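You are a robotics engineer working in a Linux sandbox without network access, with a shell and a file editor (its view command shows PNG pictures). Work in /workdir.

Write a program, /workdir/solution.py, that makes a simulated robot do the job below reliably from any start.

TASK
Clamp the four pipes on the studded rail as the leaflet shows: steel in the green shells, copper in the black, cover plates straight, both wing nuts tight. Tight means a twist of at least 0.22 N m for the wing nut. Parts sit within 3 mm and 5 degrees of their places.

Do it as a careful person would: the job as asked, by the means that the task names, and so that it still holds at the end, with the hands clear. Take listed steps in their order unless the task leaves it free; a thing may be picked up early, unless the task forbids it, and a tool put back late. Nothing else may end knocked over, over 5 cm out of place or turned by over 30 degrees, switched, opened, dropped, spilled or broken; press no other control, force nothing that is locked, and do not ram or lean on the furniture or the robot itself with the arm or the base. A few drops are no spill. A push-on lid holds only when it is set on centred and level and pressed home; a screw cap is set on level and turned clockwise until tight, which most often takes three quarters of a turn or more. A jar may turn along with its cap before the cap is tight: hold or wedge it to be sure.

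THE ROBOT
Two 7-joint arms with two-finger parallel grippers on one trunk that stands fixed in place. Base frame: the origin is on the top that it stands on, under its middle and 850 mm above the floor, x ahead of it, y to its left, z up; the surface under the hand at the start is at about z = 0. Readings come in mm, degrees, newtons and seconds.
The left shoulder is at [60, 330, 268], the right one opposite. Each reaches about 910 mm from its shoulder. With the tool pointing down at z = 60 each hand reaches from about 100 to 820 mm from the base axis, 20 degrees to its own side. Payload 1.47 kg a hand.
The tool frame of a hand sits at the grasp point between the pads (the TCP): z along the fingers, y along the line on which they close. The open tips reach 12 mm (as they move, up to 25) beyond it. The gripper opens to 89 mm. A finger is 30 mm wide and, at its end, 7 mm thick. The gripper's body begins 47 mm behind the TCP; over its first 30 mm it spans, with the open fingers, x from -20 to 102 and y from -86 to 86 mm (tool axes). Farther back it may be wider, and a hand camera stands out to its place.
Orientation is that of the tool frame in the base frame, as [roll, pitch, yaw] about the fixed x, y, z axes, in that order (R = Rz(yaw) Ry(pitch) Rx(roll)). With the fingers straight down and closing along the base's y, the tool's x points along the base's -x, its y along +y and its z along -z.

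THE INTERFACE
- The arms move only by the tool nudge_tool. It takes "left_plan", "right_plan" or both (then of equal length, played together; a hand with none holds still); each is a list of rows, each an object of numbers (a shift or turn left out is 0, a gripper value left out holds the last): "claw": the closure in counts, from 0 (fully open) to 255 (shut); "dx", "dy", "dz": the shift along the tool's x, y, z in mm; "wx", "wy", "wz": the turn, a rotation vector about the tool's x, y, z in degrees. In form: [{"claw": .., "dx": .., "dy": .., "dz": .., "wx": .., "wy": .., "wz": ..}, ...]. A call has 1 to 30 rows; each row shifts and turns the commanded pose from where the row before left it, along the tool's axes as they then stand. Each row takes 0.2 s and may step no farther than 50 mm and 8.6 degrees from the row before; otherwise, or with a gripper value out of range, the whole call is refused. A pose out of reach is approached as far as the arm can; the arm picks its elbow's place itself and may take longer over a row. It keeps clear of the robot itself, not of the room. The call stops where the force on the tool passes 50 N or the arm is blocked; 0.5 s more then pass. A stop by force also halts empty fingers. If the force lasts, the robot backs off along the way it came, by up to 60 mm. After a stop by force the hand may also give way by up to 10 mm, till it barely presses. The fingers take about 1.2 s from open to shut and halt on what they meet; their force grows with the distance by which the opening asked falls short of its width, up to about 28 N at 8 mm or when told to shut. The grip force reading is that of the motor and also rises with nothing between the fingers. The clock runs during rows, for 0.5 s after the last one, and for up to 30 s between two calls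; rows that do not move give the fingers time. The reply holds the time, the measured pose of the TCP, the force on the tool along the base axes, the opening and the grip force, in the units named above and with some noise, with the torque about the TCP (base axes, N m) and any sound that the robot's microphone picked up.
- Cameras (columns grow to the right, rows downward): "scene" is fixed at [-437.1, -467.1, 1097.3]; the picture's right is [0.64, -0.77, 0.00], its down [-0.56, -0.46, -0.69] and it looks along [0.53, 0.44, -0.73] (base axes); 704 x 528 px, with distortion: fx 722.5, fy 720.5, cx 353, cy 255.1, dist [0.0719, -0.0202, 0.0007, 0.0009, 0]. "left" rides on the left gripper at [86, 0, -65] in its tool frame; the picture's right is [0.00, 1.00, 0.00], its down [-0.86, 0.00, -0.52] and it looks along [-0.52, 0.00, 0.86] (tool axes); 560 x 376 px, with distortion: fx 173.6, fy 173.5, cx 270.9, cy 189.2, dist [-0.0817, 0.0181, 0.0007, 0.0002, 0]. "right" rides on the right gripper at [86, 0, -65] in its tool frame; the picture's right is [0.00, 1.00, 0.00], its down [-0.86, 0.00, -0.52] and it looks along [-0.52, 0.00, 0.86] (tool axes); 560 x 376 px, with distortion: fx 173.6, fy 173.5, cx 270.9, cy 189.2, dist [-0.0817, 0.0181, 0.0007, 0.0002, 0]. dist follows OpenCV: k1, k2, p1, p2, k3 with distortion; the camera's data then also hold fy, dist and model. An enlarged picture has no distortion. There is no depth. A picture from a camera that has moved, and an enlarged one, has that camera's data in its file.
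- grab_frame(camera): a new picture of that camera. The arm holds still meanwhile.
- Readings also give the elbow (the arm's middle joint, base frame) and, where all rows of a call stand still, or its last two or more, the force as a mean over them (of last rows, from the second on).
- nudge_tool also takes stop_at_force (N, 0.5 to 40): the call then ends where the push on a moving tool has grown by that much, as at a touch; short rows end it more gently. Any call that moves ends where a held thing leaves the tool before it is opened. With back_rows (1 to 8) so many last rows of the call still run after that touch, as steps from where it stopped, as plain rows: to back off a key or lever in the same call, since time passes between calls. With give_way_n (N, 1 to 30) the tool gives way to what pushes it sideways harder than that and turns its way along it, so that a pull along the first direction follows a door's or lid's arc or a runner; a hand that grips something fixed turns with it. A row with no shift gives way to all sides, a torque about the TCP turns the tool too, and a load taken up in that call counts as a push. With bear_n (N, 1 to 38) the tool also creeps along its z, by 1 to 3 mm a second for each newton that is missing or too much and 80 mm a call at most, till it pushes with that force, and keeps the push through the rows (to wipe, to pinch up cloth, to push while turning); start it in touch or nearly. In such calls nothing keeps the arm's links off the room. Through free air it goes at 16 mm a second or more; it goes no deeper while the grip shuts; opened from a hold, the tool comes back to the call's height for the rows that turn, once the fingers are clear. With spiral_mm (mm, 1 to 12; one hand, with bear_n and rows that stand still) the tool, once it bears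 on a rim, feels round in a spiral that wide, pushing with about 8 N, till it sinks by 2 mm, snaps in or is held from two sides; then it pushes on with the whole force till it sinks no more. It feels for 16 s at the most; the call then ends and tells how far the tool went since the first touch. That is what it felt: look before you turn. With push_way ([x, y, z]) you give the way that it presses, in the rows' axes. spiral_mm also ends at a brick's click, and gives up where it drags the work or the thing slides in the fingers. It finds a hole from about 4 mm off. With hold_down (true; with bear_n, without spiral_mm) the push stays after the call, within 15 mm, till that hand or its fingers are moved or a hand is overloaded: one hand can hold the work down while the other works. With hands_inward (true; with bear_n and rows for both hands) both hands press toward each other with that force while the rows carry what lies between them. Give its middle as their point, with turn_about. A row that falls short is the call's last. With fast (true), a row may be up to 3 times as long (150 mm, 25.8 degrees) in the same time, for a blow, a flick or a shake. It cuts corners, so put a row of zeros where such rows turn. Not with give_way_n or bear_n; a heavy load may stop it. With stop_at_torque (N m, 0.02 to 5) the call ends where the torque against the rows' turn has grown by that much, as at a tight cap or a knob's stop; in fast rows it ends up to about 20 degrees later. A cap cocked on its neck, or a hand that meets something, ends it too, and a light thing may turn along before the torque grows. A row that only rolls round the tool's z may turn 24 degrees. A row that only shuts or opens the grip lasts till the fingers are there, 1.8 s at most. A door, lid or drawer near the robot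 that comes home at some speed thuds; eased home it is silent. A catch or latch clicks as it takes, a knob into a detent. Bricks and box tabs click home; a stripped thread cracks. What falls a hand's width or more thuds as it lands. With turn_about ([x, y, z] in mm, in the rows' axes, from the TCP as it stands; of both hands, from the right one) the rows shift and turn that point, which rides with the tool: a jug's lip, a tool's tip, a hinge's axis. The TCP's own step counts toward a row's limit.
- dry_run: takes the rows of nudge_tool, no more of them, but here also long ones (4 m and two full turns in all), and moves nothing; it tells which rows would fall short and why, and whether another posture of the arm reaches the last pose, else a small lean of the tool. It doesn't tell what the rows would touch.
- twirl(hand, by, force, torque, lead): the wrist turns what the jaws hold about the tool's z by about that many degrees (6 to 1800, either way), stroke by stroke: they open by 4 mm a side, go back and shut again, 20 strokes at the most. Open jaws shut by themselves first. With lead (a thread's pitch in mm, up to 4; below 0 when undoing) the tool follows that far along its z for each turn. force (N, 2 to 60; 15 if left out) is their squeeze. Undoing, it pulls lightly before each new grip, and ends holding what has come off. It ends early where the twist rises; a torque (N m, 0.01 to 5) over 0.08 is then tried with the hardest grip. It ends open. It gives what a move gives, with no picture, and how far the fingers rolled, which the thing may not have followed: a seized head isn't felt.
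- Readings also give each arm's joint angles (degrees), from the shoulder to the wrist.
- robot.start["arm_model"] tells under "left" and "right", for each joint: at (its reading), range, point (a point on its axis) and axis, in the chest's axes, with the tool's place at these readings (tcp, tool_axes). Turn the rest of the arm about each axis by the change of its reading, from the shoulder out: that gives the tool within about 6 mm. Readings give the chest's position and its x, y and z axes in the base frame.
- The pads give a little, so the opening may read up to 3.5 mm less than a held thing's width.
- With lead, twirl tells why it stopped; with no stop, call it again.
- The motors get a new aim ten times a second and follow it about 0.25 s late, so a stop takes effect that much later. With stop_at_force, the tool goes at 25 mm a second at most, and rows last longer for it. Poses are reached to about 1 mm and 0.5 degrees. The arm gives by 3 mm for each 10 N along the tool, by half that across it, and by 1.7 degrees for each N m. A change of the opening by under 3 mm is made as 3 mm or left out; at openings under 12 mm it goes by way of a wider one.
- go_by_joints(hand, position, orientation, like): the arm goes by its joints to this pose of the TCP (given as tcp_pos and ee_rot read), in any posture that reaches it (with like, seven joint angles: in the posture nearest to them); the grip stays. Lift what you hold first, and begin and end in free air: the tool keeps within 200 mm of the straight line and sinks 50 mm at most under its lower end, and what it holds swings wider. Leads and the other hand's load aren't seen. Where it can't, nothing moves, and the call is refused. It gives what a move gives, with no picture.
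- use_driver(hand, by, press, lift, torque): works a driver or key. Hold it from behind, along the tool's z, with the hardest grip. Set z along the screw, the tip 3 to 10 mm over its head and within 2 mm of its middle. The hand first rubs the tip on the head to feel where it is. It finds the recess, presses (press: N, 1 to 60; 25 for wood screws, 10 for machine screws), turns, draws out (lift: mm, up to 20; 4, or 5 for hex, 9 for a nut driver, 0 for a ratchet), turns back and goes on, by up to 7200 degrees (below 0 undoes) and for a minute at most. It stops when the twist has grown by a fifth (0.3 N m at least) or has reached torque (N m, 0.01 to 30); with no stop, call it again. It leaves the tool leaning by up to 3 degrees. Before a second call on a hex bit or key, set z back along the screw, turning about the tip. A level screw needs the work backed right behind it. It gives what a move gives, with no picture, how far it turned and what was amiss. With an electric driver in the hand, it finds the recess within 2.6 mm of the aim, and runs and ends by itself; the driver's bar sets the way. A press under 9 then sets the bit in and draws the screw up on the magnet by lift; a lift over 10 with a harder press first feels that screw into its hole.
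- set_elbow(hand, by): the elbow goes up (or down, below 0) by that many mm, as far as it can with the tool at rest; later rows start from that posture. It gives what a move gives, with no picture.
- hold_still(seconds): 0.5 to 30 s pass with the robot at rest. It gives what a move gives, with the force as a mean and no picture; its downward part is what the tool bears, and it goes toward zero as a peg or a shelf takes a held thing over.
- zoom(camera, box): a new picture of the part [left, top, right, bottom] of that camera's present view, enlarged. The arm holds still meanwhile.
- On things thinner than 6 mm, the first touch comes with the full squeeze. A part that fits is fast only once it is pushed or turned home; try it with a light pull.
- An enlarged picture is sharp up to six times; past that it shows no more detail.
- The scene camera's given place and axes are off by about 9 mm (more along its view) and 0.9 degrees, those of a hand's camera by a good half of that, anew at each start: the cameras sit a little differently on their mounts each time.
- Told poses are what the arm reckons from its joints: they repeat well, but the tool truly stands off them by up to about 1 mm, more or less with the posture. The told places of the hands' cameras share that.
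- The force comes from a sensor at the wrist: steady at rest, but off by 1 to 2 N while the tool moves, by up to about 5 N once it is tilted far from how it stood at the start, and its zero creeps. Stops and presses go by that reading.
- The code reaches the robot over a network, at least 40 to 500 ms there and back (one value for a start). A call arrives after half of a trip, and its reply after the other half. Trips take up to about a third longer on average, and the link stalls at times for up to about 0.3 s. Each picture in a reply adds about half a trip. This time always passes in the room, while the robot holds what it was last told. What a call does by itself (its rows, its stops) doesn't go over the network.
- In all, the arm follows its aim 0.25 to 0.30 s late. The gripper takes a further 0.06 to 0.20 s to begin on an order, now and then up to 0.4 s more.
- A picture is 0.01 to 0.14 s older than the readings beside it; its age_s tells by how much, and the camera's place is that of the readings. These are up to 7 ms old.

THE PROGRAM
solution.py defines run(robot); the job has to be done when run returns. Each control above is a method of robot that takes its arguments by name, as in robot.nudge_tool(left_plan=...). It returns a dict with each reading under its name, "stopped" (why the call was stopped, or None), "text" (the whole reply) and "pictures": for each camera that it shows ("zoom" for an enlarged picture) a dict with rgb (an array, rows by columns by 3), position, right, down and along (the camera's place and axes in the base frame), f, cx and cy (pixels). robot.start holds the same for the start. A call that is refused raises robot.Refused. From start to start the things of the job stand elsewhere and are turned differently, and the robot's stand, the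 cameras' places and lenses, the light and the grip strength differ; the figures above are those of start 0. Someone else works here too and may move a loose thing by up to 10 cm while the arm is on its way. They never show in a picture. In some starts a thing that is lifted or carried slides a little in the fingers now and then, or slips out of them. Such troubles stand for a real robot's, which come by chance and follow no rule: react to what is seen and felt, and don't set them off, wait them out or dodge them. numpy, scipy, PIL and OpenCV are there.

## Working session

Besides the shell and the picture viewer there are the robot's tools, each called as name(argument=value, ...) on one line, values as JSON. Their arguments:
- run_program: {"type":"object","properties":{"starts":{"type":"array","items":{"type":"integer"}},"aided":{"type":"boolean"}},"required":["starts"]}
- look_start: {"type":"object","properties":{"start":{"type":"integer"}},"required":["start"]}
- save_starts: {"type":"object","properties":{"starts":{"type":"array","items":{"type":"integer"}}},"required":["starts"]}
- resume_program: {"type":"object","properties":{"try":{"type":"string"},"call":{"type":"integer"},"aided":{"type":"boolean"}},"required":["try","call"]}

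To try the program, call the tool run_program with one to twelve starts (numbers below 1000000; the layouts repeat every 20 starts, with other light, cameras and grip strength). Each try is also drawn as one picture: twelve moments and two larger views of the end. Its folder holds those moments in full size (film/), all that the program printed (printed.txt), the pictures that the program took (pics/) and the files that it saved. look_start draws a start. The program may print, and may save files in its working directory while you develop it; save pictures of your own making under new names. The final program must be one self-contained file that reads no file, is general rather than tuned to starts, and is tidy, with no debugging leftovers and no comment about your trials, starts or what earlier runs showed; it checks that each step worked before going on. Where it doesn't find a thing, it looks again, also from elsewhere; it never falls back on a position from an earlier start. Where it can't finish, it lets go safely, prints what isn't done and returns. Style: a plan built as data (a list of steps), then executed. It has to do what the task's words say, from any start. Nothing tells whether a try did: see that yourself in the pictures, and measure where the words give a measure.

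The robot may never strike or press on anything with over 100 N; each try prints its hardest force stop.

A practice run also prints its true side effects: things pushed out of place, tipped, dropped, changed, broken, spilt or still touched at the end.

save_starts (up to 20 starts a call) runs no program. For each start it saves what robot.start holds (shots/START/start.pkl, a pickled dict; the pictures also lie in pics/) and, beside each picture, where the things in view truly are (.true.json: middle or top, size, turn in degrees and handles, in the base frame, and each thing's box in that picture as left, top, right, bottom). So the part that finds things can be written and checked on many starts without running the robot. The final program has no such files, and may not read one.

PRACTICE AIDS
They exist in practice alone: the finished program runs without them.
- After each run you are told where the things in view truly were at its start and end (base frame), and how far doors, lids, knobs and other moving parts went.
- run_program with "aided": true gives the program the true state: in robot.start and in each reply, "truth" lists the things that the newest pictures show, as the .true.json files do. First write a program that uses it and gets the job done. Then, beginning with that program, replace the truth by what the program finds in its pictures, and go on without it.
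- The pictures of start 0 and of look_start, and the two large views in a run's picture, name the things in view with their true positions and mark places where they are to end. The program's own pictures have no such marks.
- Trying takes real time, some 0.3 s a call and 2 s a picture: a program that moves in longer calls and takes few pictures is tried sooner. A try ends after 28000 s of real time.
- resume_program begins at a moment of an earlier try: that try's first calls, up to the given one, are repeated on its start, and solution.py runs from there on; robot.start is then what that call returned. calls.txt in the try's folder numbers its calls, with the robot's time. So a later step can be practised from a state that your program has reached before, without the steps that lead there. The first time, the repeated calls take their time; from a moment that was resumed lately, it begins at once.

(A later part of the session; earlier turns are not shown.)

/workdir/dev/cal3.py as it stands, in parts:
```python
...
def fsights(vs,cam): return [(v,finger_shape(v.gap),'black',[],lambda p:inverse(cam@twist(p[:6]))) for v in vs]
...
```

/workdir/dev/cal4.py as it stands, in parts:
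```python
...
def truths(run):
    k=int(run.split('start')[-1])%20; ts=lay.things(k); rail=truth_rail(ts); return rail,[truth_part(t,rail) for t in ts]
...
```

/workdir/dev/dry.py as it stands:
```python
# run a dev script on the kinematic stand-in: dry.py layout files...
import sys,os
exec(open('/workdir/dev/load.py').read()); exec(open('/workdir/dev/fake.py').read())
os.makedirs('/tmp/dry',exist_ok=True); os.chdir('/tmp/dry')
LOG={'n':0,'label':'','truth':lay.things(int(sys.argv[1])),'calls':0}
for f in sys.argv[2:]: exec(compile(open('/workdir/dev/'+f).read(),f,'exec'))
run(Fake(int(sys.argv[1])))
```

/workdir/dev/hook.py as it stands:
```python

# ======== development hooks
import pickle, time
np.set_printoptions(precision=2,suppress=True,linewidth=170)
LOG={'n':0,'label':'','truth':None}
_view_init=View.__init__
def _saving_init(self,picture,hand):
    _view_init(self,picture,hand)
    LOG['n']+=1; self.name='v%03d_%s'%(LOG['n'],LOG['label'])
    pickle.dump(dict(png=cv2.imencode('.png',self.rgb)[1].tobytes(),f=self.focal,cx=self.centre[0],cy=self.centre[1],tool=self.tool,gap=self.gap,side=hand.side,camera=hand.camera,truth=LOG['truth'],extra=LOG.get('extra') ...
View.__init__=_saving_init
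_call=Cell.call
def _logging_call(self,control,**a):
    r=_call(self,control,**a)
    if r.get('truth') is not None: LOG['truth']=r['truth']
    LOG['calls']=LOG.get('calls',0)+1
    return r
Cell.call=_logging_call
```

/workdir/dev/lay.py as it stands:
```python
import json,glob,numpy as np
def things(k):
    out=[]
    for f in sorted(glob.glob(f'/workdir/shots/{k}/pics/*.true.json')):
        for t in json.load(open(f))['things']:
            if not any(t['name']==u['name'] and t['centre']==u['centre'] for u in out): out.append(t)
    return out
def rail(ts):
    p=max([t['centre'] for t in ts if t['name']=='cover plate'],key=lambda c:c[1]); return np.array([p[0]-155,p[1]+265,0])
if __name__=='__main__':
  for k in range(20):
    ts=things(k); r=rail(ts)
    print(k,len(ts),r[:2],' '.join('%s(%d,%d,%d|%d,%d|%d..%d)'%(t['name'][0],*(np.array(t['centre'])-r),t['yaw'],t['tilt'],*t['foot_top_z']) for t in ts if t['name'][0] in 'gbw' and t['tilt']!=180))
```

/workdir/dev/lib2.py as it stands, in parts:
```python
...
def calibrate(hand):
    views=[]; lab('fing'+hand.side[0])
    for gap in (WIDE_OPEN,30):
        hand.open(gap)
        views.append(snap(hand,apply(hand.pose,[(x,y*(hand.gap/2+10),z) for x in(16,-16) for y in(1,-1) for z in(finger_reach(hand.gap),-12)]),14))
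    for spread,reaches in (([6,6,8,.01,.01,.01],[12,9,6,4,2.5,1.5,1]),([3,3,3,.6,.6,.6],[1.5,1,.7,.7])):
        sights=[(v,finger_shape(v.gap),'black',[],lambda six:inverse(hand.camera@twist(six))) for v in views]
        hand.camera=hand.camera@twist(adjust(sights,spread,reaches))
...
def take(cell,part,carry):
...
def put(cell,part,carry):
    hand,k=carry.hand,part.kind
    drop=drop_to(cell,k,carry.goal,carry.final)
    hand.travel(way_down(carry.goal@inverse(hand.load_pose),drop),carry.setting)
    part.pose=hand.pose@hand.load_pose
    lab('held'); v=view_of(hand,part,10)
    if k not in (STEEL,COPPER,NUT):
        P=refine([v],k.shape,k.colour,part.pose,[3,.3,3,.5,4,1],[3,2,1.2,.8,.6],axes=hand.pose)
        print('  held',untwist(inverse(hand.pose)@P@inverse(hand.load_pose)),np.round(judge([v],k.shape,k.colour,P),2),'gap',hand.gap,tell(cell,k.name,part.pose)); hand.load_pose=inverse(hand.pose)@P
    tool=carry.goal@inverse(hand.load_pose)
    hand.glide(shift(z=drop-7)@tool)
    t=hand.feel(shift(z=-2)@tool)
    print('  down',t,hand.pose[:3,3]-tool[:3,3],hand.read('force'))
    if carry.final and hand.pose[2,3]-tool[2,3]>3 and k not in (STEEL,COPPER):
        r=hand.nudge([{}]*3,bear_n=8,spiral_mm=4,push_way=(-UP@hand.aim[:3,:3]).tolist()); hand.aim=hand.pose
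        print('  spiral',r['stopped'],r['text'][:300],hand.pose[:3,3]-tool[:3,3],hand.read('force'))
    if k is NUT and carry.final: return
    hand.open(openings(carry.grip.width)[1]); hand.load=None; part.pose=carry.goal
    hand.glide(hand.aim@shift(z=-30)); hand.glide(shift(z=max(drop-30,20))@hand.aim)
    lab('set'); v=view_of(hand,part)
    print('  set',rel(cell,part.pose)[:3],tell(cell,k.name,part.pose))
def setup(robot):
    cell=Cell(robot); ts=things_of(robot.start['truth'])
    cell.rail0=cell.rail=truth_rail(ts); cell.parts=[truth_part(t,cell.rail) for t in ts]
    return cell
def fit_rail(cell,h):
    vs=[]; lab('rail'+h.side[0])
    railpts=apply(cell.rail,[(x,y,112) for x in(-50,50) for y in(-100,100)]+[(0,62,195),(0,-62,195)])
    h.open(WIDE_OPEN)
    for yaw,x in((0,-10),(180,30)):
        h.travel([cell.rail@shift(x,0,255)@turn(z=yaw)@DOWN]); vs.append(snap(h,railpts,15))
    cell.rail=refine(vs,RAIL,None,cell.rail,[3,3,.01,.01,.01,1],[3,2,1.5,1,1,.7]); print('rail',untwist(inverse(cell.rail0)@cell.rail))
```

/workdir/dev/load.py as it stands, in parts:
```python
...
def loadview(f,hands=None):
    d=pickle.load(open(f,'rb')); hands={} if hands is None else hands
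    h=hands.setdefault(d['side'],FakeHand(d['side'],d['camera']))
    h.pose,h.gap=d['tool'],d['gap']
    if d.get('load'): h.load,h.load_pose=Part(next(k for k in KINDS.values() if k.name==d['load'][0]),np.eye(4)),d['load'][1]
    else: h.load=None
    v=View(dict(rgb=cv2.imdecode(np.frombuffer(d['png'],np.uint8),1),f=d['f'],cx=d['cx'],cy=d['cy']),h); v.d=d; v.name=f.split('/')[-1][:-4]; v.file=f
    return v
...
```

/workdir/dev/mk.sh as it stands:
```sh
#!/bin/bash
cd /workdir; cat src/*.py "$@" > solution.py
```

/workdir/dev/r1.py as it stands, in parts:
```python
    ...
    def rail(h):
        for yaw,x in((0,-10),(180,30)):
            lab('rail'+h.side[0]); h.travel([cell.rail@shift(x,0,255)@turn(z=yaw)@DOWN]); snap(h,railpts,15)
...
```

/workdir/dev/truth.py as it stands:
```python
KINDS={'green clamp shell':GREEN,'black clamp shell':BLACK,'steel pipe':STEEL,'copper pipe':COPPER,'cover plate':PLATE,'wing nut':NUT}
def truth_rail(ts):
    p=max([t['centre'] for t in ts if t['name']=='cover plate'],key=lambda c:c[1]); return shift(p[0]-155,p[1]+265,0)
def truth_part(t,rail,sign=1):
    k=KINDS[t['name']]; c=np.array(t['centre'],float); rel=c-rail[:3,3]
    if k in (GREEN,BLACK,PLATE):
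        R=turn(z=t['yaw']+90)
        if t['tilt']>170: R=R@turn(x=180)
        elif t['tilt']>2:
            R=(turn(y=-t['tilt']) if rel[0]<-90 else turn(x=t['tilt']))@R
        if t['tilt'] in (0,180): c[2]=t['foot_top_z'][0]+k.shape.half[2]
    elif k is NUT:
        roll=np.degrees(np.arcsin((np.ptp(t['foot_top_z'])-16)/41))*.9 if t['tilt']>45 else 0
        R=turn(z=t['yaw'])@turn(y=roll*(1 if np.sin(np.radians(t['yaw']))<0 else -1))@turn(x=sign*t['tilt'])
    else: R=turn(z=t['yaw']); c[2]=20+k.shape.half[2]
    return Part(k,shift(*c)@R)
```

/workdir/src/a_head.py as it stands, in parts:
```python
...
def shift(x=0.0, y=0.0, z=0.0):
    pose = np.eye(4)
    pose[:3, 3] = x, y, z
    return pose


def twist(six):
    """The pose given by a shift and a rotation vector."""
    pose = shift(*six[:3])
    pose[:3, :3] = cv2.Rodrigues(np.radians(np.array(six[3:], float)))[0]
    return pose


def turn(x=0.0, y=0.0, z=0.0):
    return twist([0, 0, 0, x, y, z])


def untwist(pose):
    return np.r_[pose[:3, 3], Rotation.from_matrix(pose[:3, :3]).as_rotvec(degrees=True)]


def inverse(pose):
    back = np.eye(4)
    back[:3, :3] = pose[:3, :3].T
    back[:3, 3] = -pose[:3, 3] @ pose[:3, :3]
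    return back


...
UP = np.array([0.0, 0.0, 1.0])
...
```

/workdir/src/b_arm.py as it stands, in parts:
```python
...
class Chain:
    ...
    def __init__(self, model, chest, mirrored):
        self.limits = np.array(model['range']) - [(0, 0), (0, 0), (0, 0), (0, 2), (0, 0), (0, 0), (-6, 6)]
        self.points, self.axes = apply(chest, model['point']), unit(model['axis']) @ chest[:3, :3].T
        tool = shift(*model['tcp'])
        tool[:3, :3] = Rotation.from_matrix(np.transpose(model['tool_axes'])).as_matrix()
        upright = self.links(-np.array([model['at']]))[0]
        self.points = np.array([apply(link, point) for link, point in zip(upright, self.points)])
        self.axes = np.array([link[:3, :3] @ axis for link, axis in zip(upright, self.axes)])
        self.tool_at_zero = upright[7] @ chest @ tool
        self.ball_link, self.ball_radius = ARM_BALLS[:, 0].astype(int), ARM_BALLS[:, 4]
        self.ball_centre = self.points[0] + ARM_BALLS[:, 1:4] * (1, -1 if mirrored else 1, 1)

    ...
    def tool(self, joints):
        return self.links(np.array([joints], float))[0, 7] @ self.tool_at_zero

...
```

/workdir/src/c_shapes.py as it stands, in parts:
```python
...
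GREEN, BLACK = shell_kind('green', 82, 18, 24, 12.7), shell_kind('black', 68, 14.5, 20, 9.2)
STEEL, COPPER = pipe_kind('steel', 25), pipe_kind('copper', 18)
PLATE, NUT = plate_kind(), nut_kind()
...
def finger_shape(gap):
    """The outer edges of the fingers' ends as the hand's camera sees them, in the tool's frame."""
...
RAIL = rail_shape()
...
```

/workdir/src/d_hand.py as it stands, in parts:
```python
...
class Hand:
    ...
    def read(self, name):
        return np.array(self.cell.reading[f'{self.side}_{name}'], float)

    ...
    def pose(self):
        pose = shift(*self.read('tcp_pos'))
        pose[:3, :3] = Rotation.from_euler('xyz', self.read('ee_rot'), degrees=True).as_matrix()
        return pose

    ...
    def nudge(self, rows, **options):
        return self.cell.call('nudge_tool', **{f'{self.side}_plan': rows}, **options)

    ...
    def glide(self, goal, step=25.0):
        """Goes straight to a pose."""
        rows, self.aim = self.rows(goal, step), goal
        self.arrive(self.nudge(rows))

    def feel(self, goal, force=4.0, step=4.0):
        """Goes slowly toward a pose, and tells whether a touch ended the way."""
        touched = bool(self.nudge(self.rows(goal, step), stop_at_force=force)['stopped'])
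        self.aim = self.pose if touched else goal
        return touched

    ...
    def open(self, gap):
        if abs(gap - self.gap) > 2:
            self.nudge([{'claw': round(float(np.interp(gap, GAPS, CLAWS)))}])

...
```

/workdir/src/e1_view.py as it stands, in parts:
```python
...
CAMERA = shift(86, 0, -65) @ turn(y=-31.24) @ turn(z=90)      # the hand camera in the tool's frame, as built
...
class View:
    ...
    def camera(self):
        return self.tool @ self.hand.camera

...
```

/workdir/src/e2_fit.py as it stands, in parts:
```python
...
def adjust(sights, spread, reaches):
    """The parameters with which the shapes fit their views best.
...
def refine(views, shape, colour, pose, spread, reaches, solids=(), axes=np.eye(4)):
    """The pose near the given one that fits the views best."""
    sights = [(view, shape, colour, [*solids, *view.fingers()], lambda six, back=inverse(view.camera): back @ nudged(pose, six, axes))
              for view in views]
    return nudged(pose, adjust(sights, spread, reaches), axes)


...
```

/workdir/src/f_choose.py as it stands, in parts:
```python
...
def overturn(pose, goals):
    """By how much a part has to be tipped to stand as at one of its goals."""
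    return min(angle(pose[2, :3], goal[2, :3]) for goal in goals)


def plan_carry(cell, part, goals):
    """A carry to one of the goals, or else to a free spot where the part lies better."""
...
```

run_program(starts=[8], aided=true)

```text
start 8: the program crashed; ended at 118 s after 78 calls; force stops 0; side effects: none; picture: runs/013_start8/film.png
truly, at the start (base frame, mm): green clamp shell middle [113.0, -157.0, 9.0], turned -179.0 degrees; green clamp shell middle [190.0, 0.0, 21.0], turned -90.0 degrees; green clamp shell middle [190.0, -70.0, 21.0], turned -90.0 degrees; green clamp shell middle [190.0, -140.0, 21.0], turned -90.0 degrees; steel pipe middle [290.0, 495.0, 32.0], turned 0.0 degrees; steel pipe middle [290.0, 551.0, 32.0], turned 0.0 degrees; black clamp shell middle [260.0, 75.0, 19.0], turned 77.0 degrees; black clamp shell middle [146.0, 86.0, 19.0], turned -103.0 degrees; black clamp shell middle [291.0, -70.0, 19.0], turned -90.0 degrees; black clamp shell middle [291.0, -140.0, 19.0], turned -90.0 degrees; copper pipe middle [290.0, 604.0, 29.0], turned 0.0 degrees; copper pipe middle [290.0, 654.0, 29.0], turned 0.0 degrees; cover plate middle [390.0, -15.0, 24.0], turned -90.0 degrees; cover plate middle [390.0, -80.0, 24.0], turned -90.0 degrees; wing nut middle [475.0, -146.0, 20.0], turned -61.0 degrees; wing nut middle [285.0, -6.0, 20.0], turned -115.0 degrees
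truly, at the end (base frame, mm): green clamp shell middle [113.0, -157.0, 9.0], turned -179.0 degrees; green clamp shell middle [207.0, 132.0, 21.0], turned -86.0 degrees; green clamp shell middle [190.0, -70.0, 21.0], turned -90.0 degrees; green clamp shell middle [190.0, -140.0, 21.0], turned -90.0 degrees; steel pipe middle [290.0, 495.0, 32.0], turned 0.0 degrees; steel pipe middle [290.0, 551.0, 32.0], turned 0.0 degrees; black clamp shell middle [260.0, 75.0, 19.0], turned 77.0 degrees; black clamp shell middle [146.0, 86.0, 19.0], turned -103.0 degrees; black clamp shell middle [291.0, -70.0, 19.0], turned -90.0 degrees; black clamp shell middle [291.0, -140.0, 19.0], turned -90.0 degrees; copper pipe middle [290.0, 604.0, 29.0], turned 0.0 degrees; copper pipe middle [290.0, 654.0, 29.0], turned 0.0 degrees; cover plate middle [390.0, -15.0, 24.0], turned -90.0 degrees; cover plate middle [318.0, 159.0, 45.0], turned -103.0 degrees; wing nut middle [475.0, -146.0, 20.0], turned -61.0 degrees; wing nut middle [285.0, -6.0, 20.0], turned -115.0 degrees
5 -0.    0.   -0.   -0.14] [  0.61 140.35]
  grip False w 30.0 gap 30.0 [-0.3 -0.2 -0.1] [-0.12 -0.25  0.52  0.1  -0.   -0.14]
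  held [ 0.1   0.08  0.24  0.02 -0.46  0.18]
(0, 0) True [ 0.45 -0.2 ] [0.55 0.5  0.64] [-0.4 -0.2  1.1]
(0.6, 0) True [ 1.25 -0.9 ] [ 0.95 -0.9   0.64] [-0.2  0.   1.2]
(1.2, 0) True [1.25 0.4 ] [1.15 0.6  0.54] [-0.2 -0.2  1. ]
(2, 0) True [ 1.95 -0.4 ] [2.05 0.1  0.54] [ 0.1 -0.4  1. ]
(3, 0) True [ 2.75 -0.1 ] [2.75 0.1  0.64] [ 0.1 -0.5  1.4]
(-0.6, 0) True [-0.45 -0.4 ] [-0.55 -0.5   0.64] [ 0.1 -0.3  1.2]
(-1.2, 0) False [-0.65  0.  ] [-1.65 -0.2  -6.26] [-1.8  1.5  0.4]
(-2, 0) False [-3.05  0.5 ] [-2.75  0.4  -6.96] [-0.1  0.   0. ]
(-3, 0) False [-3.15  1.  ] [-3.05  0.1  -6.36] [ 0.  -0.2 -0.1]
(0, 0.6) True [-0.15  0.5 ] [0.05 1.6  0.64] [-0.2 -0.2  1.3]
(0, 1.2) True [-0.15  0.  ] [-0.05  0.4   0.64] [-0.2 -0.4  1.2]
(0, 2) True [-0.05  2.2 ] [-0.05  2.5   0.54] [ 0.  -0.3  1.5]
(0, -0.6) True [-0.35 -0.8 ] [-0.15 -1.    0.64] [ 0.  -0.4  1.3]
(0, -1.2) True [ 0.05 -1.3 ] [ 0.05 -0.6   0.44] [0.  0.  1.2]
(0, -2) True [ 0.15 -2.7 ] [ 0.25 -2.5   0.74] [ 0.2 -0.1  1.1]
right
  hover [-1.29  0.32 -0.    0.   -0.   -0.24] [  0.79 305.83]
  grip False w 30.0 gap 30.0 [ 0.  -0.3  0.1] [-0.32 -0.28  0.22  0.1  -0.2   0.16]
Traceback (most recent call last):
  File "solution.py", line 1199, in run
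    drop=drop_to(cell,k,c.goal,True); hand.travel(way_down(c.goal@inverse(hand.load_pose),drop),c.setting)
                                      ~~~~~~~~~~~^^^^^^^^^^^^^^^^^^^^^^^^^^^^^^^^^^^^^^^^^^^^^^^^^^^^^^^^^
  File "solution.py", line 601, in travel
    self.go_to([joints for _, joints in self.postures(poses, gripper_balls(self.gap), like=like)[:4]])
    ~~~~~~~~~~^^^^^^^^^^^^^^^^^^^^^^^^^^^^^^^^^^^^^^^^^^^^^^^^^^^^^^^^^^^^^^^^^^^^^^^^^^^^^^^^^^^^^^^^
  File "solution.py", line 613, in go_to
    self.swing(start, end)
    ~~~~~~~~~~^^^^^^^^^^^^
  File "solution.py", line 626, in swing
    self.arrive(reply)
    ~~~~~~~~~~~^^^^^^^
  File "solution.py", line 632, in arrive
    raise Trouble(f'the {self.side} arm did not get there: {reply["stopped"] or "it fell short"}')
<run_path>.Trouble: the right arm did not get there: stopped (right hand): the held thing left the tool; the commanded pose is now the measured one
```

```bash
cd /workdir && cat runs/013_start8/printed.txt | head -14
```

```text
rail [ 0.44 -0.37  0.    0.   -0.    0.02]
right
  hover [-1.68  0.05 -0.    0.   -0.   -0.14] [  0.61 140.35]
  grip False w 30.0 gap 30.0 [-0.3 -0.2 -0.1] [-0.12 -0.25  0.52  0.1  -0.   -0.14]
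  held [ 0.1   0.08  0.24  0.02 -0.46  0.18]
(0, 0) True [ 0.45 -0.2 ] [0.55 0.5  0.64] [-0.4 -0.2  1.1]
(0.6, 0) True [ 1.25 -0.9 ] [ 0.95 -0.9   0.64] [-0.2  0.   1.2]
(1.2, 0) True [1.25 0.4 ] [1.15 0.6  0.54] [-0.2 -0.2  1. ]
(2, 0) True [ 1.95 -0.4 ] [2.05 0.1  0.54] [ 0.1 -0.4  1. ]
(3, 0) True [ 2.75 -0.1 ] [2.75 0.1  0.64] [ 0.1 -0.5  1.4]
(-0.6, 0) True [-0.45 -0.4 ] [-0.55 -0.5   0.64] [ 0.1 -0.3  1.2]
(-1.2, 0) False [-0.65  0.  ] [-1.65 -0.2  -6.26] [-1.8  1.5  0.4]
(-2, 0) False [-3.05  0.5 ] [-2.75  0.4  -6.96] [-0.1  0.   0. ]
(-3, 0) False [-3.15  1.  ] [-3.05  0.1  -6.36] [ 0.  -0.2 -0.1]
```

```bash
cd /workdir && sed -n '22,30p;42,48p' runs/010_start8/calls.txt | tr '\n' ';'; cat > dev/cal5.py <<'E'
exec(open('/workdir/dev/cal4.py').read().split("if __name__")[0])
for run in sorted(glob.glob('/workdir/runs/00[89]_*')+glob.glob('/workdir/runs/01[0-3]_*')):
    hands={}; V=[loadview(f,hands) for f in sorted(glob.glob(run+'/v*_railr.pkl'))]; F=[loadview(f,hands) for f in sorted(glob.glob(run+'/v*_fingr.pkl'))]
    h=hands['right']; h.camera=CAMERA
    for spread,reaches in (([6,6,8,.01,.01,.01],[12,9,6,4,2.5,1.5,1]),([3,3,3,.6,.6,.6],[1.5,1,.7,.7])):
        h.camera=h.camera@twist(adjust(fsights(F,h.camera),spread,reaches))
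    rail0,_=truths(run)
    Ps=[refine([v],RAIL,None,rail0,[3,3,.01,.01,.01,1],[3,2,1.5,1,1,.7]) for v in V]
    print(run[-11:],untwist(inverse(CAMERA)@h.camera),[untwist(inverse(rail0)@P)[[0,1,5]] for P in Ps])
E
python3 dev/cal5.py
```

```text
22 33.7 s nudge_tool;23 35.9 s go_by_joints;24 37.7 s go_by_joints;25 38.0 s zoom;26 39.2 s nudge_tool;27 40.6 s nudge_tool;28 49.2 s nudge_tool;29 50.4 s nudge_tool;30 51.6 s nudge_tool;42 71.2 s go_by_joints;43 72.4 s go_by_joints;44 72.7 s zoom;45 73.8 s nudge_tool;46 75.4 s nudge_tool;47 88.2 s nudge_tool;48 89.8 s nudge_tool;Traceback (most recent call last):
  File "/workdir/dev/cal5.py", line 1, in <module>
    exec(open('/workdir/dev/cal4.py').read().split("if __name__")[0])
    ~~~~^^^^^^^^^^^^^^^^^^^^^^^^^^^^^^^^^^^^^^^^^^^^^^^^^^^^^^^^^^^^^
  File "<string>", line 1
    exec(open('/workdir/dev/cal3.py').read().split("
                                                   ^
SyntaxError: unterminated string literal (detected at line 1)
```

```bash
cd /workdir && cat >> dev/load.py <<'E'
import lay
def truths(run):
    k=int(run.rstrip('/').split('start')[-1])%20; ts=lay.things(k); rail=truth_rail(ts); return rail,[truth_part(t,rail) for t in ts]
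def fsights(vs,cam): return [(v,finger_shape(v.gap),'black',[],lambda p:inverse(cam@twist(p[:6]))) for v in vs]
def fingercal(F):
    h=F[0].hand; h.camera=CAMERA
    for spread,reaches in (([6,6,8,.01,.01,.01],[12,9,6,4,2.5,1.5,1]),([3,3,3,.6,.6,.6],[1.5,1,.7,.7])):
        h.camera=h.camera@twist(adjust(fsights(F,h.camera),spread,reaches))
    return h
def views(run,pat,hands): return [loadview(f,hands) for f in sorted(glob.glob(run+'/v*_'+pat+'.pkl'))]
E
cat > dev/cal5.py <<'E'
exec(open('/workdir/dev/load.py').read())
for run in sorted(glob.glob('/workdir/runs/00[89]_*')+glob.glob('/workdir/runs/01[0-3]_*')):
    hands={}; V=views(run,'railr',hands); h=fingercal(views(run,'fingr',hands))
    rail0,_=truths(run)
    Ps=[refine([v],RAIL,None,rail0,[3,3,.01,.01,.01,1],[3,2,1.5,1,1,.7]) for v in V]
    print(run[-11:],untwist(inverse(CAMERA)@h.camera),[untwist(inverse(rail0)@P)[[0,1,5]] for P in Ps])
E
python3 dev/cal5.py
```

```text
008_start21 [ 2.48 -2.03 -4.3   0.22  0.29 -0.12] [array([ 0.89, -1.49,  0.51]), array([-0.87,  0.24, -0.16])]
008_start22 [ 0.93  1.45 -2.07  0.22  0.23 -0.17] [array([ 1.01, -0.64,  0.16]), array([ 0.04, -1.44, -0.26])]
008_start23 [-7.16  0.45  8.41  0.06 -0.29 -0.38] [array([ 0.39, -1.  ,  0.08]), array([-1.38,  0.58, -0.13])]
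008_start26 [ 1.1  -1.48  3.14  0.26 -0.17 -0.45] [array([0.3 , 0.06, 0.47]), array([-0.56, -0.72, -0.43])]
008_start27 [-2.2  -8.27 -7.06  0.13 -0.23  0.1 ] [array([ 0.58, -0.03,  0.06]), array([-0.31, -0.41, -0.11])]
008_start29 [ 3.74  5.81 -8.56  0.17  0.11 -0.12] [array([ 1.66, -0.04,  0.49]), array([-0.14, -0.16, -0.16])]
008_start30 [ 1.52 -4.41 -9.9   0.1   0.05 -0.09] [array([ 0.57, -0.04,  0.35]), array([-0.97,  0.07,  0.18])]
008_start31 [ 1.23 -0.96 -9.47  0.17  0.43  0.09] [array([ 0.52, -1.47,  0.14]), array([-0.49, -0.57, -0.02])]
008_start35 [4.54 1.8  2.26 0.13 0.52 0.17] [array([ 1.23, -1.46,  0.24]), array([-0.15,  0.64, -0.34])]
008_start37 [-0.61  3.45 -9.81  0.3   0.08 -0.26] [array([ 0.13, -0.34,  0.32]), array([ 0.35, -0.03, -0.05])]
/009_start8 [-6.21 -3.32  9.39  0.14 -0.16 -0.67] [array([ 1.51, -0.54, -0.12]), array([-1.43, -0.04, -0.08])]
/010_start8 [-6.21 -3.32  9.39  0.14 -0.16 -0.67] [array([ 1.15, -0.7 ,  0.14]), array([-1.4 ,  0.08, -0.12])]
/011_start8 [-6.21 -3.32  9.38  0.15 -0.16 -0.67] [array([ 1.1 , -0.71, -0.  ]), array([-1.4 ,  0.24, -0.08])]
/012_start8 [-6.21 -3.32  9.38  0.15 -0.16 -0.67] [array([ 1.56, -0.55, -0.04]), array([-1.44,  0.04,  0.01])]
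/013_start8 [-6.21 -3.32  9.38  0.15 -0.16 -0.67] [array([ 1.3 , -0.49, -0.02]), array([-1.41,  0.05, -0.05])]
```

```bash
cd /workdir && python3 - <<'E'
s=open('dev/lib2.py').read()
a=s.index("    hand.glide(shift(z=drop-7)@tool)"); b=s.index("    if k is NUT and carry.final: return")
s=s[:a]+'''    way=(-UP@hand.aim[:3,:3]).tolist()
    def show(n,r=None):
        print('  '+n,hand.pose[:3,3]-tool[:3,3],hand.read('force'),cell.reading['time_s'],cell.reading['stopped'],[l for l in cell.reading['text'].split('\\n') if not l.startswith(('left_','right_','time_s','chest'))])
    if carry.final and k not in (STEEL,COPPER,NUT):
        hand.glide(shift(z=drop-6)@tool)
        t=hand.feel(shift(z=drop-20)@tool,3,2); show('tip')
        if t:
            hand.nudge([{}]*2,bear_n=6,spiral_mm=4,push_way=way); hand.aim=hand.pose; show('spiral')
        else:
            hand.nudge([{}]*2,bear_n=6,give_way_n=2,push_way=way); hand.aim=hand.pose; show('bear')
    else:
        hand.glide(shift(z=10)@tool); hand.feel(shift(z=-2)@tool,3,2); show('down')
'''+s[b:]
s=s.replace("[3,3,.01,.01,.01,1],[3,2,1.5,1,1,.7]); print('rail'","[3,3,3,.01,.01,1],[3,2,1.5,1,1,.7]); print('rail'")
s=s.replace("print('rail',untwist(inverse(cell.rail0)@cell.rail))","print('rail',untwist(inverse(cell.rail0)@cell.rail)); cell.rail[2,3]=0")
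open('dev/lib2.py','w').write(s)
E
cat > dev/r2.py <<'E'
def run(robot):
    cell=setup(robot); w=time.time()
    for h in cell.hands: calibrate(h)
    fit_rail(cell,cell.hands[0])
    steps=[(GREEN,125,0,0,y,0) for y in(62.5,-62.5)]+[(STEEL,134.3,0,x,0,90) for x in(24,-24)]+[(GREEN,143.5,1,0,y,0) for y in(62.5,-62.5)]+[(BLACK,159.75,0,0,y,0) for y in(62.5,-62.5)]+[(COPPER,167.5,0,x,0,90) for x in(20,-20)]+[(BLACK,175.25,1,0,y,0) for y in(62.5,-62.5)]+[(PLATE,185,0,0,y,0) for y in(62.5,-62.5)]
    try:
      for kind,z,flip,x,y,yaw in steps:
        G=[cell.rail@shift(x,y,z)@turn(z=yaw)@turn(x=180*flip)@t for t in kind.twins]
        part=min([p for p in cell.parts if p.kind is kind and not p.placed],key=lambda p:overturn(p.pose,G))
        while not part.placed:
            c=plan_carry(cell,part,G); print(kind.name,c.hand.side,c.final,c.grip.width,'t',cell.reading['time_s'],'call',LOG['calls'])
            take(cell,part,c); put(cell,part,c); part.placed=c.final
    except Trouble as e: print('TROUBLE',e)
    print('time',cell.reading['time_s'],'wall',time.time()-w,LOG['calls'],LOG['n'])
E
for k in 5 14; do python3 dev/dry.py $k lib2.py r2.py | grep -v '^  '; done; dev/mk.sh dev/hook.py dev/truth.py dev/lib2.py dev/r2.py
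```

```text
rail [0. 0. 0. 0. 0. 0.]
green shell right True 30.0 t 10.822246497600222 call 0
green shell right True 30.0 t 17.661573805929418 call 0
steel pipe left True 25 t 28.38576797285499 call 0
steel pipe left True 25 t 40.787257894822126 call 0
green shell left True 30.0 t 48.970375321933844 call 0
green shell left True 30.0 t 57.432306033128306 call 0
black shell left True 68.0 t 63.76207583794459 call 0
black shell left True 30.0 t 79.3581468344369 call 0
copper pipe left True 18 t 88.55953877374951 call 0
copper pipe left True 18 t 97.5421140057138 call 0
black shell left True 68.0 t 104.71542141630542 call 0
black shell right True 68.0 t 110.98447357941083 call 0
cover plate right True 66.0 t 120.4194560546947 call 0
cover plate right True 30.0 t 135.27619679482055 call 0
time 143.16440479603867 wall 18.716017961502075 0 0
rail [0. 0. 0. 0. 0. 0.]
green shell right True 30.0 t 11.059256131108988 call 0
TROUBLE the right arm did not get there: it fell short
time 19.018120892621038 wall 2.4390347003936768 0 0
```

```bash
cd /workdir && sed 's/except Trouble as e: print(.TROUBLE.,e)/except Trouble as e: print(e,[h.joints for h in cell.hands],cell.hands[0].pose); raise/' dev/r2.py > dev/tmp.py; python3 dev/dry.py 14 lib2.py tmp.py 2>&1 | tail -32 | cut -c1-200
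```

```text
rail [0. 0. 0. 0. 0. 0.]
green shell right True 30.0 t 11.059256131108988 call 0
  hover [0. 0. 0. 0. 0. 0.] [  -0.69 -267.  ]
  grip False w 30.0 gap 30.0 [0. 0. 0.] [-0.02 -0.    0.    0.   -0.   -0.  ]
  held [ 0. -0.  0.  0.  0.  0.] [  -0.67 -186.22] gap 30.0 (array([-121., -164.,    9.]), 180.0, 0)
  tip [-0.   -0.01 71.  ] [0. 0. 0.] 19.018120892621038 None ['']
  bear [-0.   -0.01 71.  ] [0. 0. 0.] 19.018120892621038 None ['']
the right arm did not get there: it fell short [array([73.98, 35.5 ,  1.34, 56.43, -0.79, 88.02, 75.24]), array([ 56., -36., -50.,  98., -27., 105.,   0.])] [[  1.    -0.     0.   226.99]
 [ -0.    -1.     0.   282.02]
 [  0.    -0.    -1.   295.44]
 [  0.     0.     0.     1.  ]]
Traceback (most recent call last):
  File "/workdir/dev/dry.py", line 7, in <module>
    run(Fake(int(sys.argv[1])))
    ~~~^^^^^^^^^^^^^^^^^^^^^^^^
  File "tmp.py", line 12, in run
  File "lib2.py", line 57, in put
  File "/workdir/src/d_hand.py", line 212, in glide
    self.arrive(self.nudge(rows))
    ~~~~~~~~~~~^^^^^^^^^^^^^^^^^^
  File "/workdir/src/d_hand.py", line 199, in arrive
    raise Trouble(f'the {self.side} arm did not get there: {reply["stopped"] or "it fell short"}')
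Trouble: the right arm did not get there: it fell short
```

```bash
cd /workdir && sed -i 's/(0, 0), (0, 2), (0, 0)/(0, 0), (-30, 2), (0, 0)/' src/b_arm.py && dev/mk.sh dev/hook.py dev/truth.py dev/lib2.py dev/r2.py
```

```text
(no output)
```

run_program(starts=[5,14], aided=true)

```text
start 5: the program ran to its end; ended at 246 s after 126 calls; force stops 0; side effects: pc black0 is still touched; picture: runs/014_start5/film.png
truly, at the start (base frame, mm): green clamp shell middle [175.0, 171.0, 20.0], turned -112.0 degrees; green clamp shell middle [240.0, -150.0, 21.0], turned -90.0 degrees; green clamp shell middle [240.0, -220.0, 21.0], turned -90.0 degrees; green clamp shell middle [240.0, -290.0, 21.0], turned -90.0 degrees; steel pipe middle [340.0, 345.0, 32.0], turned 0.0 degrees; steel pipe middle [340.0, 401.0, 32.0], turned 0.0 degrees; black clamp shell middle [200.0, 17.0, 19.0], turned -13.0 degrees; black clamp shell middle [312.0, -63.0, 19.0], turned -159.0 degrees; black clamp shell middle [341.0, -220.0, 19.0], turned -90.0 degrees; black clamp shell middle [341.0, -290.0, 19.0], turned -90.0 degrees; copper pipe middle [340.0, 454.0, 29.0], turned 0.0 degrees; copper pipe middle [340.0, 504.0, 29.0], turned 0.0 degrees; cover plate middle [440.0, -165.0, 24.0], turned -90.0 degrees; cover plate middle [440.0, -230.0, 24.0], turned -90.0 degrees; wing nut middle [471.0, -289.0, 20.0], turned -175.0 degrees; wing nut middle [530.0, -139.0, 20.0], turned -33.0 degrees
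truly, at the end (base frame, mm): green clamp shell middle [285.0, 42.0, 125.0], turned 90.0 degrees; green clamp shell middle [286.0, 166.0, 125.0], turned -90.0 degrees; green clamp shell middle [286.0, 167.0, 143.0], turned 90.0 degrees; green clamp shell middle [285.0, 42.0, 143.0], turned -90.0 degrees; steel pipe middle [310.0, 103.0, 134.0], turned -90.0 degrees; steel pipe middle [262.0, 102.0, 134.0], turned -90.0 degrees; black clamp shell middle [110.0, 141.0, 145.0], turned 17.0 degrees; black clamp shell middle [312.0, -63.0, 19.0], turned -159.0 degrees; black clamp shell middle [341.0, -220.0, 19.0], turned -90.0 degrees; black clamp shell middle [341.0, -290.0, 19.0], turned -90.0 degrees; copper pipe middle [340.0, 454.0, 29.0], turned 0.0 degrees; copper pipe middle [340.0, 504.0, 29.0], turned 0.0 degrees; cover plate middle [440.0, -165.0, 24.0], turned -90.0 degrees; cover plate middle [440.0, -230.0, 24.0], turned -90.0 degrees; wing nut middle [471.0, -289.0, 20.0], turned -175.0 degrees; wing nut middle [530.0, -139.0, 20.0], turned -33.0 degrees
 call 82
  hover [-0.6   0.07  0.    0.   -0.    0.17] [  0.9  238.25]
  grip False w 30.0 gap 29.9 [ 0.1 -0.2  0.3] [-0.2  -0.03 -0.78  0.   -0.1   0.23]
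  held [-0.15  0.07  1.2   0.04  0.33 -0.07] [  0.73 176.79] gap 29.9 (array([  1.,  62., 215.]), 91.0, 180)
  tip [ 0.16 -0.61 58.08] [-0.3 -0.3 -0.3] 163.8 stopped in row 7 (left hand): the force on the tool changed by as much as was asked; the commanded pose now lies on the row's line, as far along as the tool got ["left joints allow a turn about the tool's z of: [290.0, -190.0]", "stopped in row 7 (left hand): the force on the tool changed by as much as was asked; the commanded pose now lies on the row's line, as far along as the tool got"]
  spiral [ 0.66  4.89 -0.92] [-9.2 -3.1  8.5] 186.0 None ["left joints allow a turn about the tool's z of: [270.0, -190.0]", 'the left tool went since the first touch: [1.0, 5.3, 0.0]']
  set [  0.   62.5 143.5] (array([  1.,  67., 143.]), 90.0, 180)
green shell left True 30.0 t 190.3 call 99
  hover [-2.   -1.2   0.   -0.   -0.    0.03] [  0.92 243.9 ]
  grip False w 30.0 gap 29.9 [ 0.3 -0.3  0.1] [-0.4   0.5   0.12  0.2  -0.1  -0.13]
  held [-0.08  0.11  0.32  0.05 -0.06 -0.09] [  0.71 169.61] gap 29.9 (array([  2., -63., 216.]), -89.0, 180)
  tip [ 0.   -0.55 61.15] [ 0.3 -0.4  0.2] 209.8 stopped in row 6 (left hand): the force on the tool changed by as much as was asked; the commanded pose now lies on the row's line, as far along as the tool got ["left joints allow a turn about the tool's z of: [280.0, -130.0]", "stopped in row 6 (left hand): the force on the tool changed by as much as was asked; the commanded pose now lies on the row's line, as far along as the tool got"]
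  spiral [-1.2   4.55 -0.45] [ 0.2 -0.4  0.7] 224.3 stopped in row 2 (left hand): it sank and bears again, or is held from two sides; the commanded pose is now the measured one ["left joints allow a turn about the tool's z of: [270.0, -130.0]", 'the left tool went since the first touch: [-1.3, 5.5, -61.8]', 'stopped in row 2 (left hand): it sank and bears again, or is held from two sides; the commanded pose is now the measured one']
  set [ -0.  -62.5 143.5] (array([  0., -58., 143.]), -90.0, 180)
black shell left True 68.0 t 228.2 call 116
  hover [-0.18  0.12 -0.    0.   -0.    0.12] [  0.71 307.85]
  grip False w 68.0 gap 67.9 [0.  0.2 2.9] [ 0.25 -0.65 -0.26 -0.1  -0.    0.02]
TROUBLE go_by_joints was refused: it found no way there; nothing moved
time 245.8 wall 417.3027322292328 125 23

start 14: the program ran to its end; ended at 243 s after 145 calls; force stops 0; side effects: none; picture: runs/014_start14/film.png
truly, at the start (base frame, mm): green clamp shell middle [202.0, 36.0, 21.0], turned -31.0 degrees; green clamp shell middle [114.0, 86.0, 9.0], turned 180.0 degrees; green clamp shell middle [190.0, -70.0, 21.0], turned -90.0 degrees; green clamp shell middle [190.0, -140.0, 21.0], turned -90.0 degrees; steel pipe middle [290.0, 495.0, 32.0], turned 0.0 degrees; steel pipe middle [290.0, 551.0, 32.0], turned 0.0 degrees; black clamp shell middle [291.0, 70.0, 19.0], turned -90.0 degrees; black clamp shell middle [122.0, 219.0, 17.0], turned 148.0 degrees; black clamp shell middle [291.0, -70.0, 19.0], turned -90.0 degrees; black clamp shell middle [291.0, -140.0, 19.0], turned -90.0 degrees; copper pipe middle [290.0, 604.0, 29.0], turned 0.0 degrees; copper pipe middle [290.0, 654.0, 29.0], turned 0.0 degrees; cover plate middle [390.0, -15.0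, 24.0], turned -90.0 degrees; cover plate middle [390.0, -80.0, 24.0], turned -90.0 degrees; wing nut middle [482.0, -63.0, 20.0], turned -14.0 degrees; wing nut middle [283.0, -4.0, 20.0], turned 144.0 degrees
truly, at the end (base frame, mm): green clamp shell middle [235.0, 310.0, 125.0], turned -90.0 degrees; green clamp shell middle [235.0, 187.0, 125.0], turned 90.0 degrees; green clamp shell middle [236.0, 311.0, 143.0], turned 90.0 degrees; green clamp shell middle [235.0, 186.0, 143.0], turned 90.0 degrees; steel pipe middle [259.0, 249.0, 134.0], turned -90.0 degrees; steel pipe middle [211.0, 249.0, 134.0], turned -90.0 degrees; black clamp shell middle [236.0, 311.0, 159.0], turned 90.0 degrees; black clamp shell middle [29.0, 187.0, 7.0], turned 168.0 degrees; black clamp shell middle [291.0, -70.0, 19.0], turned -90.0 degrees; black clamp shell middle [291.0, -140.0, 19.0], turned -90.0 degrees; copper pipe middle [290.0, 604.0, 29.0], turned 0.0 degrees; copper pipe middle [290.0, 654.0, 29.0], turned 0.0 degrees; cover plate middle [390.0, -15.0, 24.0], turned -90.0 degrees; cover plate middle [390.0, -80.0, 24.0], turned -90.0 degrees; wing nut middle [482.0, -63.0, 20.0], turned -14.0 degrees; wing nut middle [283.0, -4.0, 20.0], turned 144.0 degrees
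 30.1 (array([  2., -62., 216.]), 90.0, 180)
  tip [ 0.51 -0.01 61.29] [-0.3  0.   0.5] 184.9 stopped in row 5 (left hand): the force on the tool changed by as much as was asked; the commanded pose now lies on the row's line, as far along as the tool got ["left joints allow a turn about the tool's z of: [290.0, -190.0]", "stopped in row 5 (left hand): the force on the tool changed by as much as was asked; the commanded pose now lies on the row's line, as far along as the tool got"]
  spiral [-1.39 -0.71 -0.11] [0.  0.3 1. ] 192.8 stopped in row 2 (left hand): it sank and bears again, or is held from two sides; the commanded pose is now the measured one ["left joints allow a turn about the tool's z of: [280.0, -190.0]", 'the left tool went since the first touch: [-2.3, -0.4, -61.0]', 'stopped in row 2 (left hand): it sank and bears again, or is held from two sides; the commanded pose is now the measured one']
  set [  0.  -62.5 143.5] (array([  0., -64., 143.]), 90.0, 180)
black shell left True 30.0 t 195.8 call 117
  hover [ 1.22  0.28 -0.   -0.    0.   -0.1 ] [  0.64 264.57]
  grip False w 30.0 gap 30.1 [-0.2 -0.1  0.4] [ 0.02  0.02  0.02  0.1   0.1  -0.  ]
  held [-0.75  0.03  0.87 -0.05 -0.38  0.11] [  0.61 221.66] gap 30.1 (array([  2.,  62., 215.]), 90.0, 0)
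  tip [-0.57 -0.1  41.4 ] [-0.9  0.   0.1] 217.1 stopped in row 7 (left hand): the force on the tool changed by as much as was asked; the commanded pose now lies on the row's line, as far along as the tool got ["left joints allow a turn about the tool's z of: [260.0, -40.0]", "stopped in row 7 (left hand): the force on the tool changed by as much as was asked; the commanded pose now lies on the row's line, as far along as the tool got"]
  spiral [-1.37 -1.   -1.4 ] [-0.3 -0.1  0.7] 222.9 stopped in row 2 (left hand): it sank and bears again, or is held from two sides; the commanded pose is now the measured one ["left joints allow a turn about the tool's z of: [170.0, -60.0]", 'the left tool went since the first touch: [-0.6, -0.7, -42.1]', 'stopped in row 2 (left hand): it sank and bears again, or is held from two sides; the commanded pose is now the measured one']
  set [ -0.    62.5  159.75] (array([  1.,  61., 159.]), 90.0, 0)
black shell right True 30.0 t 225.7 call 136
  hover [-1.15  0.06 -1.13  0.3  -0.04  1.39] [  0.66 241.04]
  grip False w 30.0 gap 0.0 [ 0.   0.6 -0.3] [ 0.3  -0.11  0.31  0.15  0.18  0.18]
TROUBLE the right arm finds no free way
time 243.4 wall 417.96477580070496 145 26
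```

```bash
cd /workdir && for s in 5 14; do grep -v '^  set' runs/014_start$s/printed.txt | sed -e 's/stopped in row.*\(went since[^]]*\]\).*/STOP \1/' -e 's/stopped in row.*/STOP/' -e 's/\["[a-z]* joints allow[^"]*"//' | cut -c1-150 | head -38; done
```

```text
rail [-0.44 -0.86  0.21  0.   -0.    0.52]
green shell right True 30.0 t 17.7 call 12
  hover [-2.6  -0.8  -0.   -0.    0.    0.05] [  0.78 290.47]
  grip False w 30.0 gap 29.9 [0.4 0.5 0.2] [-0.35 -0.29  0.21  0.06 -0.   -0.15]
  held [ 0.48  0.05  0.33 -0.08 -0.42 -0.02] [  0.69 241.93] gap 29.9 (array([  2.,  61., 217.]), -90.0, 0)
  tip [-0.41  0.76 77.54] [-0.3 -0.3  0.9] 40.0 STOP
  spiral [-1.31 -0.04 -0.36] [0.2 0.2 0.6] 48.2 STOP went since the first touch: [-0.7, -0.2, -77.6]
green shell right True 30.0 t 52.6 call 30
  hover [ 1.19 -1.36 -1.01 -0.15 -0.64 -0.56] [  0.77 326.  ]
  grip False w 30.0 gap 29.9 [ 0.4  0.  -0.1] [-0.26  0.25 -0.19  0.06 -0.17  0.03]
  held [-0.19  0.01  0.22 -0.06  0.56 -0.09] [  0.68 283.11] gap 29.9 (array([  2., -62., 218.]), 91.0, 1)
  tip [-0.25  0.31 77.63] [-0.6 -0.1 -0.4] 76.3 STOP
  spiral [-1.95  0.21 -0.97] [0.8 1.5 2.6] 85.1 None , 'the right tool went since the first touch: [-1.0, -1.2, -77.4]']
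steel pipe left True 25 t 89.2 call 49
  grip False w 25 gap 24.9 [ 0.  -0.5  0.8] [ 0.1  -0.2   0.04 -0.1   0.    0.  ]
  down [ 0.15  0.25 -0.34] [ 0.  -0.3 -1.9] 111.3 STOP
steel pipe left True 25 t 115.2 call 65
  grip False w 25 gap 24.9 [ 0.3 -0.6  0.1] [ 0.   -0.2  -0.26 -0.    0.    0.  ]
  down [ 0.04 -0.22  0.16] [-0.2 -0.4 -1.9] 137.3 STOP
green shell left True 30.0 t 141.9 call 82
  hover [-0.6   0.07  0.    0.   -0.    0.17] [  0.9  238.25]
  grip False w 30.0 gap 29.9 [ 0.1 -0.2  0.3] [-0.2  -0.03 -0.78  0.   -0.1   0.23]
  held [-0.15  0.07  1.2   0.04  0.33 -0.07] [  0.73 176.79] gap 29.9 (array([  1.,  62., 215.]), 91.0, 180)
  tip [ 0.16 -0.61 58.08] [-0.3 -0.3 -0.3] 163.8 STOP
  spiral [ 0.66  4.89 -0.92] [-9.2 -3.1  8.5] 186.0 None , 'the left tool went since the first touch: [1.0, 5.3, 0.0]']
green shell left True 30.0 t 190.3 call 99
  hover [-2.   -1.2   0.   -0.   -0.    0.03] [  0.92 243.9 ]
  grip False w 30.0 gap 29.9 [ 0.3 -0.3  0.1] [-0.4   0.5   0.12  0.2  -0.1  -0.13]
  held [-0.08  0.11  0.32  0.05 -0.06 -0.09] [  0.71 169.61] gap 29.9 (array([  2., -63., 216.]), -89.0, 180)
  tip [ 0.   -0.55 61.15] [ 0.3 -0.4  0.2] 209.8 STOP
  spiral [-1.2   4.55 -0.45] [ 0.2 -0.4  0.7] 224.3 STOP went since the first touch: [-1.3, 5.5, -61.8]
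black shell left True 68.0 t 228.2 call 116
  hover [-0.18  0.12 -0.    0.   -0.    0.12] [  0.71 307.85]
  grip False w 68.0 gap 67.9 [0.  0.2 2.9] [ 0.25 -0.65 -0.26 -0.1  -0.    0.02]
TROUBLE go_by_joints was refused: it found no way there; nothing moved
time 245.8 wall 417.3027322292328 125 23
rail [ 0.28 -0.43  1.3   0.   -0.   -0.05]
green shell right True 30.0 t 16.6 call 12
  hover [-1.22 -0.41 -0.   -0.   -0.   -0.41] [  0.77 322.22]
  grip False w 30.0 gap 30.1 [-0.1 -0.2 -0.1] [-0.03  0.23 -0.28  0.   -0.1   0.09]
  held [-1.1  -0.04  1.29 -0.09 -0.21 -0.01] [  0.63 232.18] gap 30.1 (array([  1.,  63., 215.]), -90.0, 0)
  tip [-0.92  0.18 75.98] [-1.6 -0.5 -0.3] 34.4 STOP
  spiral [-0.92 -2.52 -1.42] [0.5 6.7 0.4] 59.0 None , 'the right tool went since the first touch: [-0.2, -2.6, -1.4]']
green shell right True 30.0 t 62.9 call 30
  hover [ 0.98  0.25 -0.    0.    0.   -0.37] [  0.71 297.53]
  grip False w 30.0 gap 30.1 [0.1 0.  0. ] [-0.22 -0.15  0.32 -0.   -0.2  -0.17]
  held [-0.5  -0.03  0.83 -0.08 -0.06  0.08] [  0.63 234.38] gap 30.1 (array([  1., -62., 216.]), 90.0, 0)
  tip [-1.02 -0.04 76.45] [-0.7 -0.2  0.6] 79.8 STOP
  spiral [-1.62 -0.94 -1.25] [0.4 0.  3.6] 88.6 None , 'the right tool went since the first touch: [-0.7, -0.9, -77.7]']
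steel pipe left True 25 t 91.8 call 48
  grip False w 25 gap 24.8 [-0.4  0.1  0.1] [-0.2  -0.4   0.04  0.   -0.2   0.1 ]
  down [ 0.02  0.15 -0.04] [-0.1  0.  -1.4] 112.4 STOP
steel pipe left True 25 t 115.7 call 65
  grip False w 25 gap 24.8 [-0.5 -0.1 -0.1] [-0.03  0.1   0.42  0.2  -0.1   0.  ]
  down [ 0.13  0.35 -0.09] [-0.4 -0.2 -1.9] 133.4 STOP
green shell left True 30.0 t 136.7 call 81
  hover [ 1.39  0.31  0.    0.   -0.    0.05] [  0.9  240.08]
  grip False w 30.0 gap 30.1 [-0.3  0.2  0.3] [ 0.09 -0.69  0.12 -0.2  -0.1  -0.15]
  held [-0.57  0.08  0.71  0.1   0.1   0.05] [  0.82 200.41] gap 30.1 (array([  1.,  62., 216.]), 90.0, 180)
  tip [ 0.2  -0.04 60.27] [-0.9 -0.1  0.2] 154.4 STOP
  spiral [-1.1  -0.74 -0.33] [-0.6  0.2  0.7] 161.8 STOP went since the first touch: [-1.6, -0.9, -60.5]
green shell left True 30.0 t 164.7 call 99
  hover [ 1.25 -0.01  0.   -0.   -0.    0.14] [  0.87 231.19]
  grip False w 30.0 gap 30.1 [-0.3  0.   0.2] [-0.05 -0.41  0.12 -0.   -0.3  -0.14]
  held [-0.37  0.04  0.59 -0.01  0.31  0.1 ] [  0.81 198.09] gap 30.1 (array([  2., -62., 216.]), 90.0, 180)
  tip [ 0.51 -0.01 61.29] [-0.3  0.   0.5] 184.9 STOP
  spiral [-1.39 -0.71 -0.11] [0.  0.3 1. ] 192.8 STOP went since the first touch: [-2.3, -0.4, -61.0]
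black shell left True 30.0 t 195.8 call 117
  hover [ 1.22  0.28 -0.   -0.    0.   -0.1 ] [  0.64 264.57]
  grip False w 30.0 gap 30.1 [-0.2 -0.1  0.4] [ 0.02  0.02  0.02  0.1   0.1  -0.  ]
  held [-0.75  0.03  0.87 -0.05 -0.38  0.11] [  0.61 221.66] gap 30.1 (array([  2.,  62., 215.]), 90.0, 0)
  tip [-0.57 -0.1  41.4 ] [-0.9  0.   0.1] 217.1 STOP
  spiral [-1.37 -1.   -1.4 ] [-0.3 -0.1  0.7] 222.9 STOP went since the first touch: [-0.6, -0.7, -42.1]
black shell right True 30.0 t 225.7 call 136
```

View /workdir/runs/014_start14/film.png

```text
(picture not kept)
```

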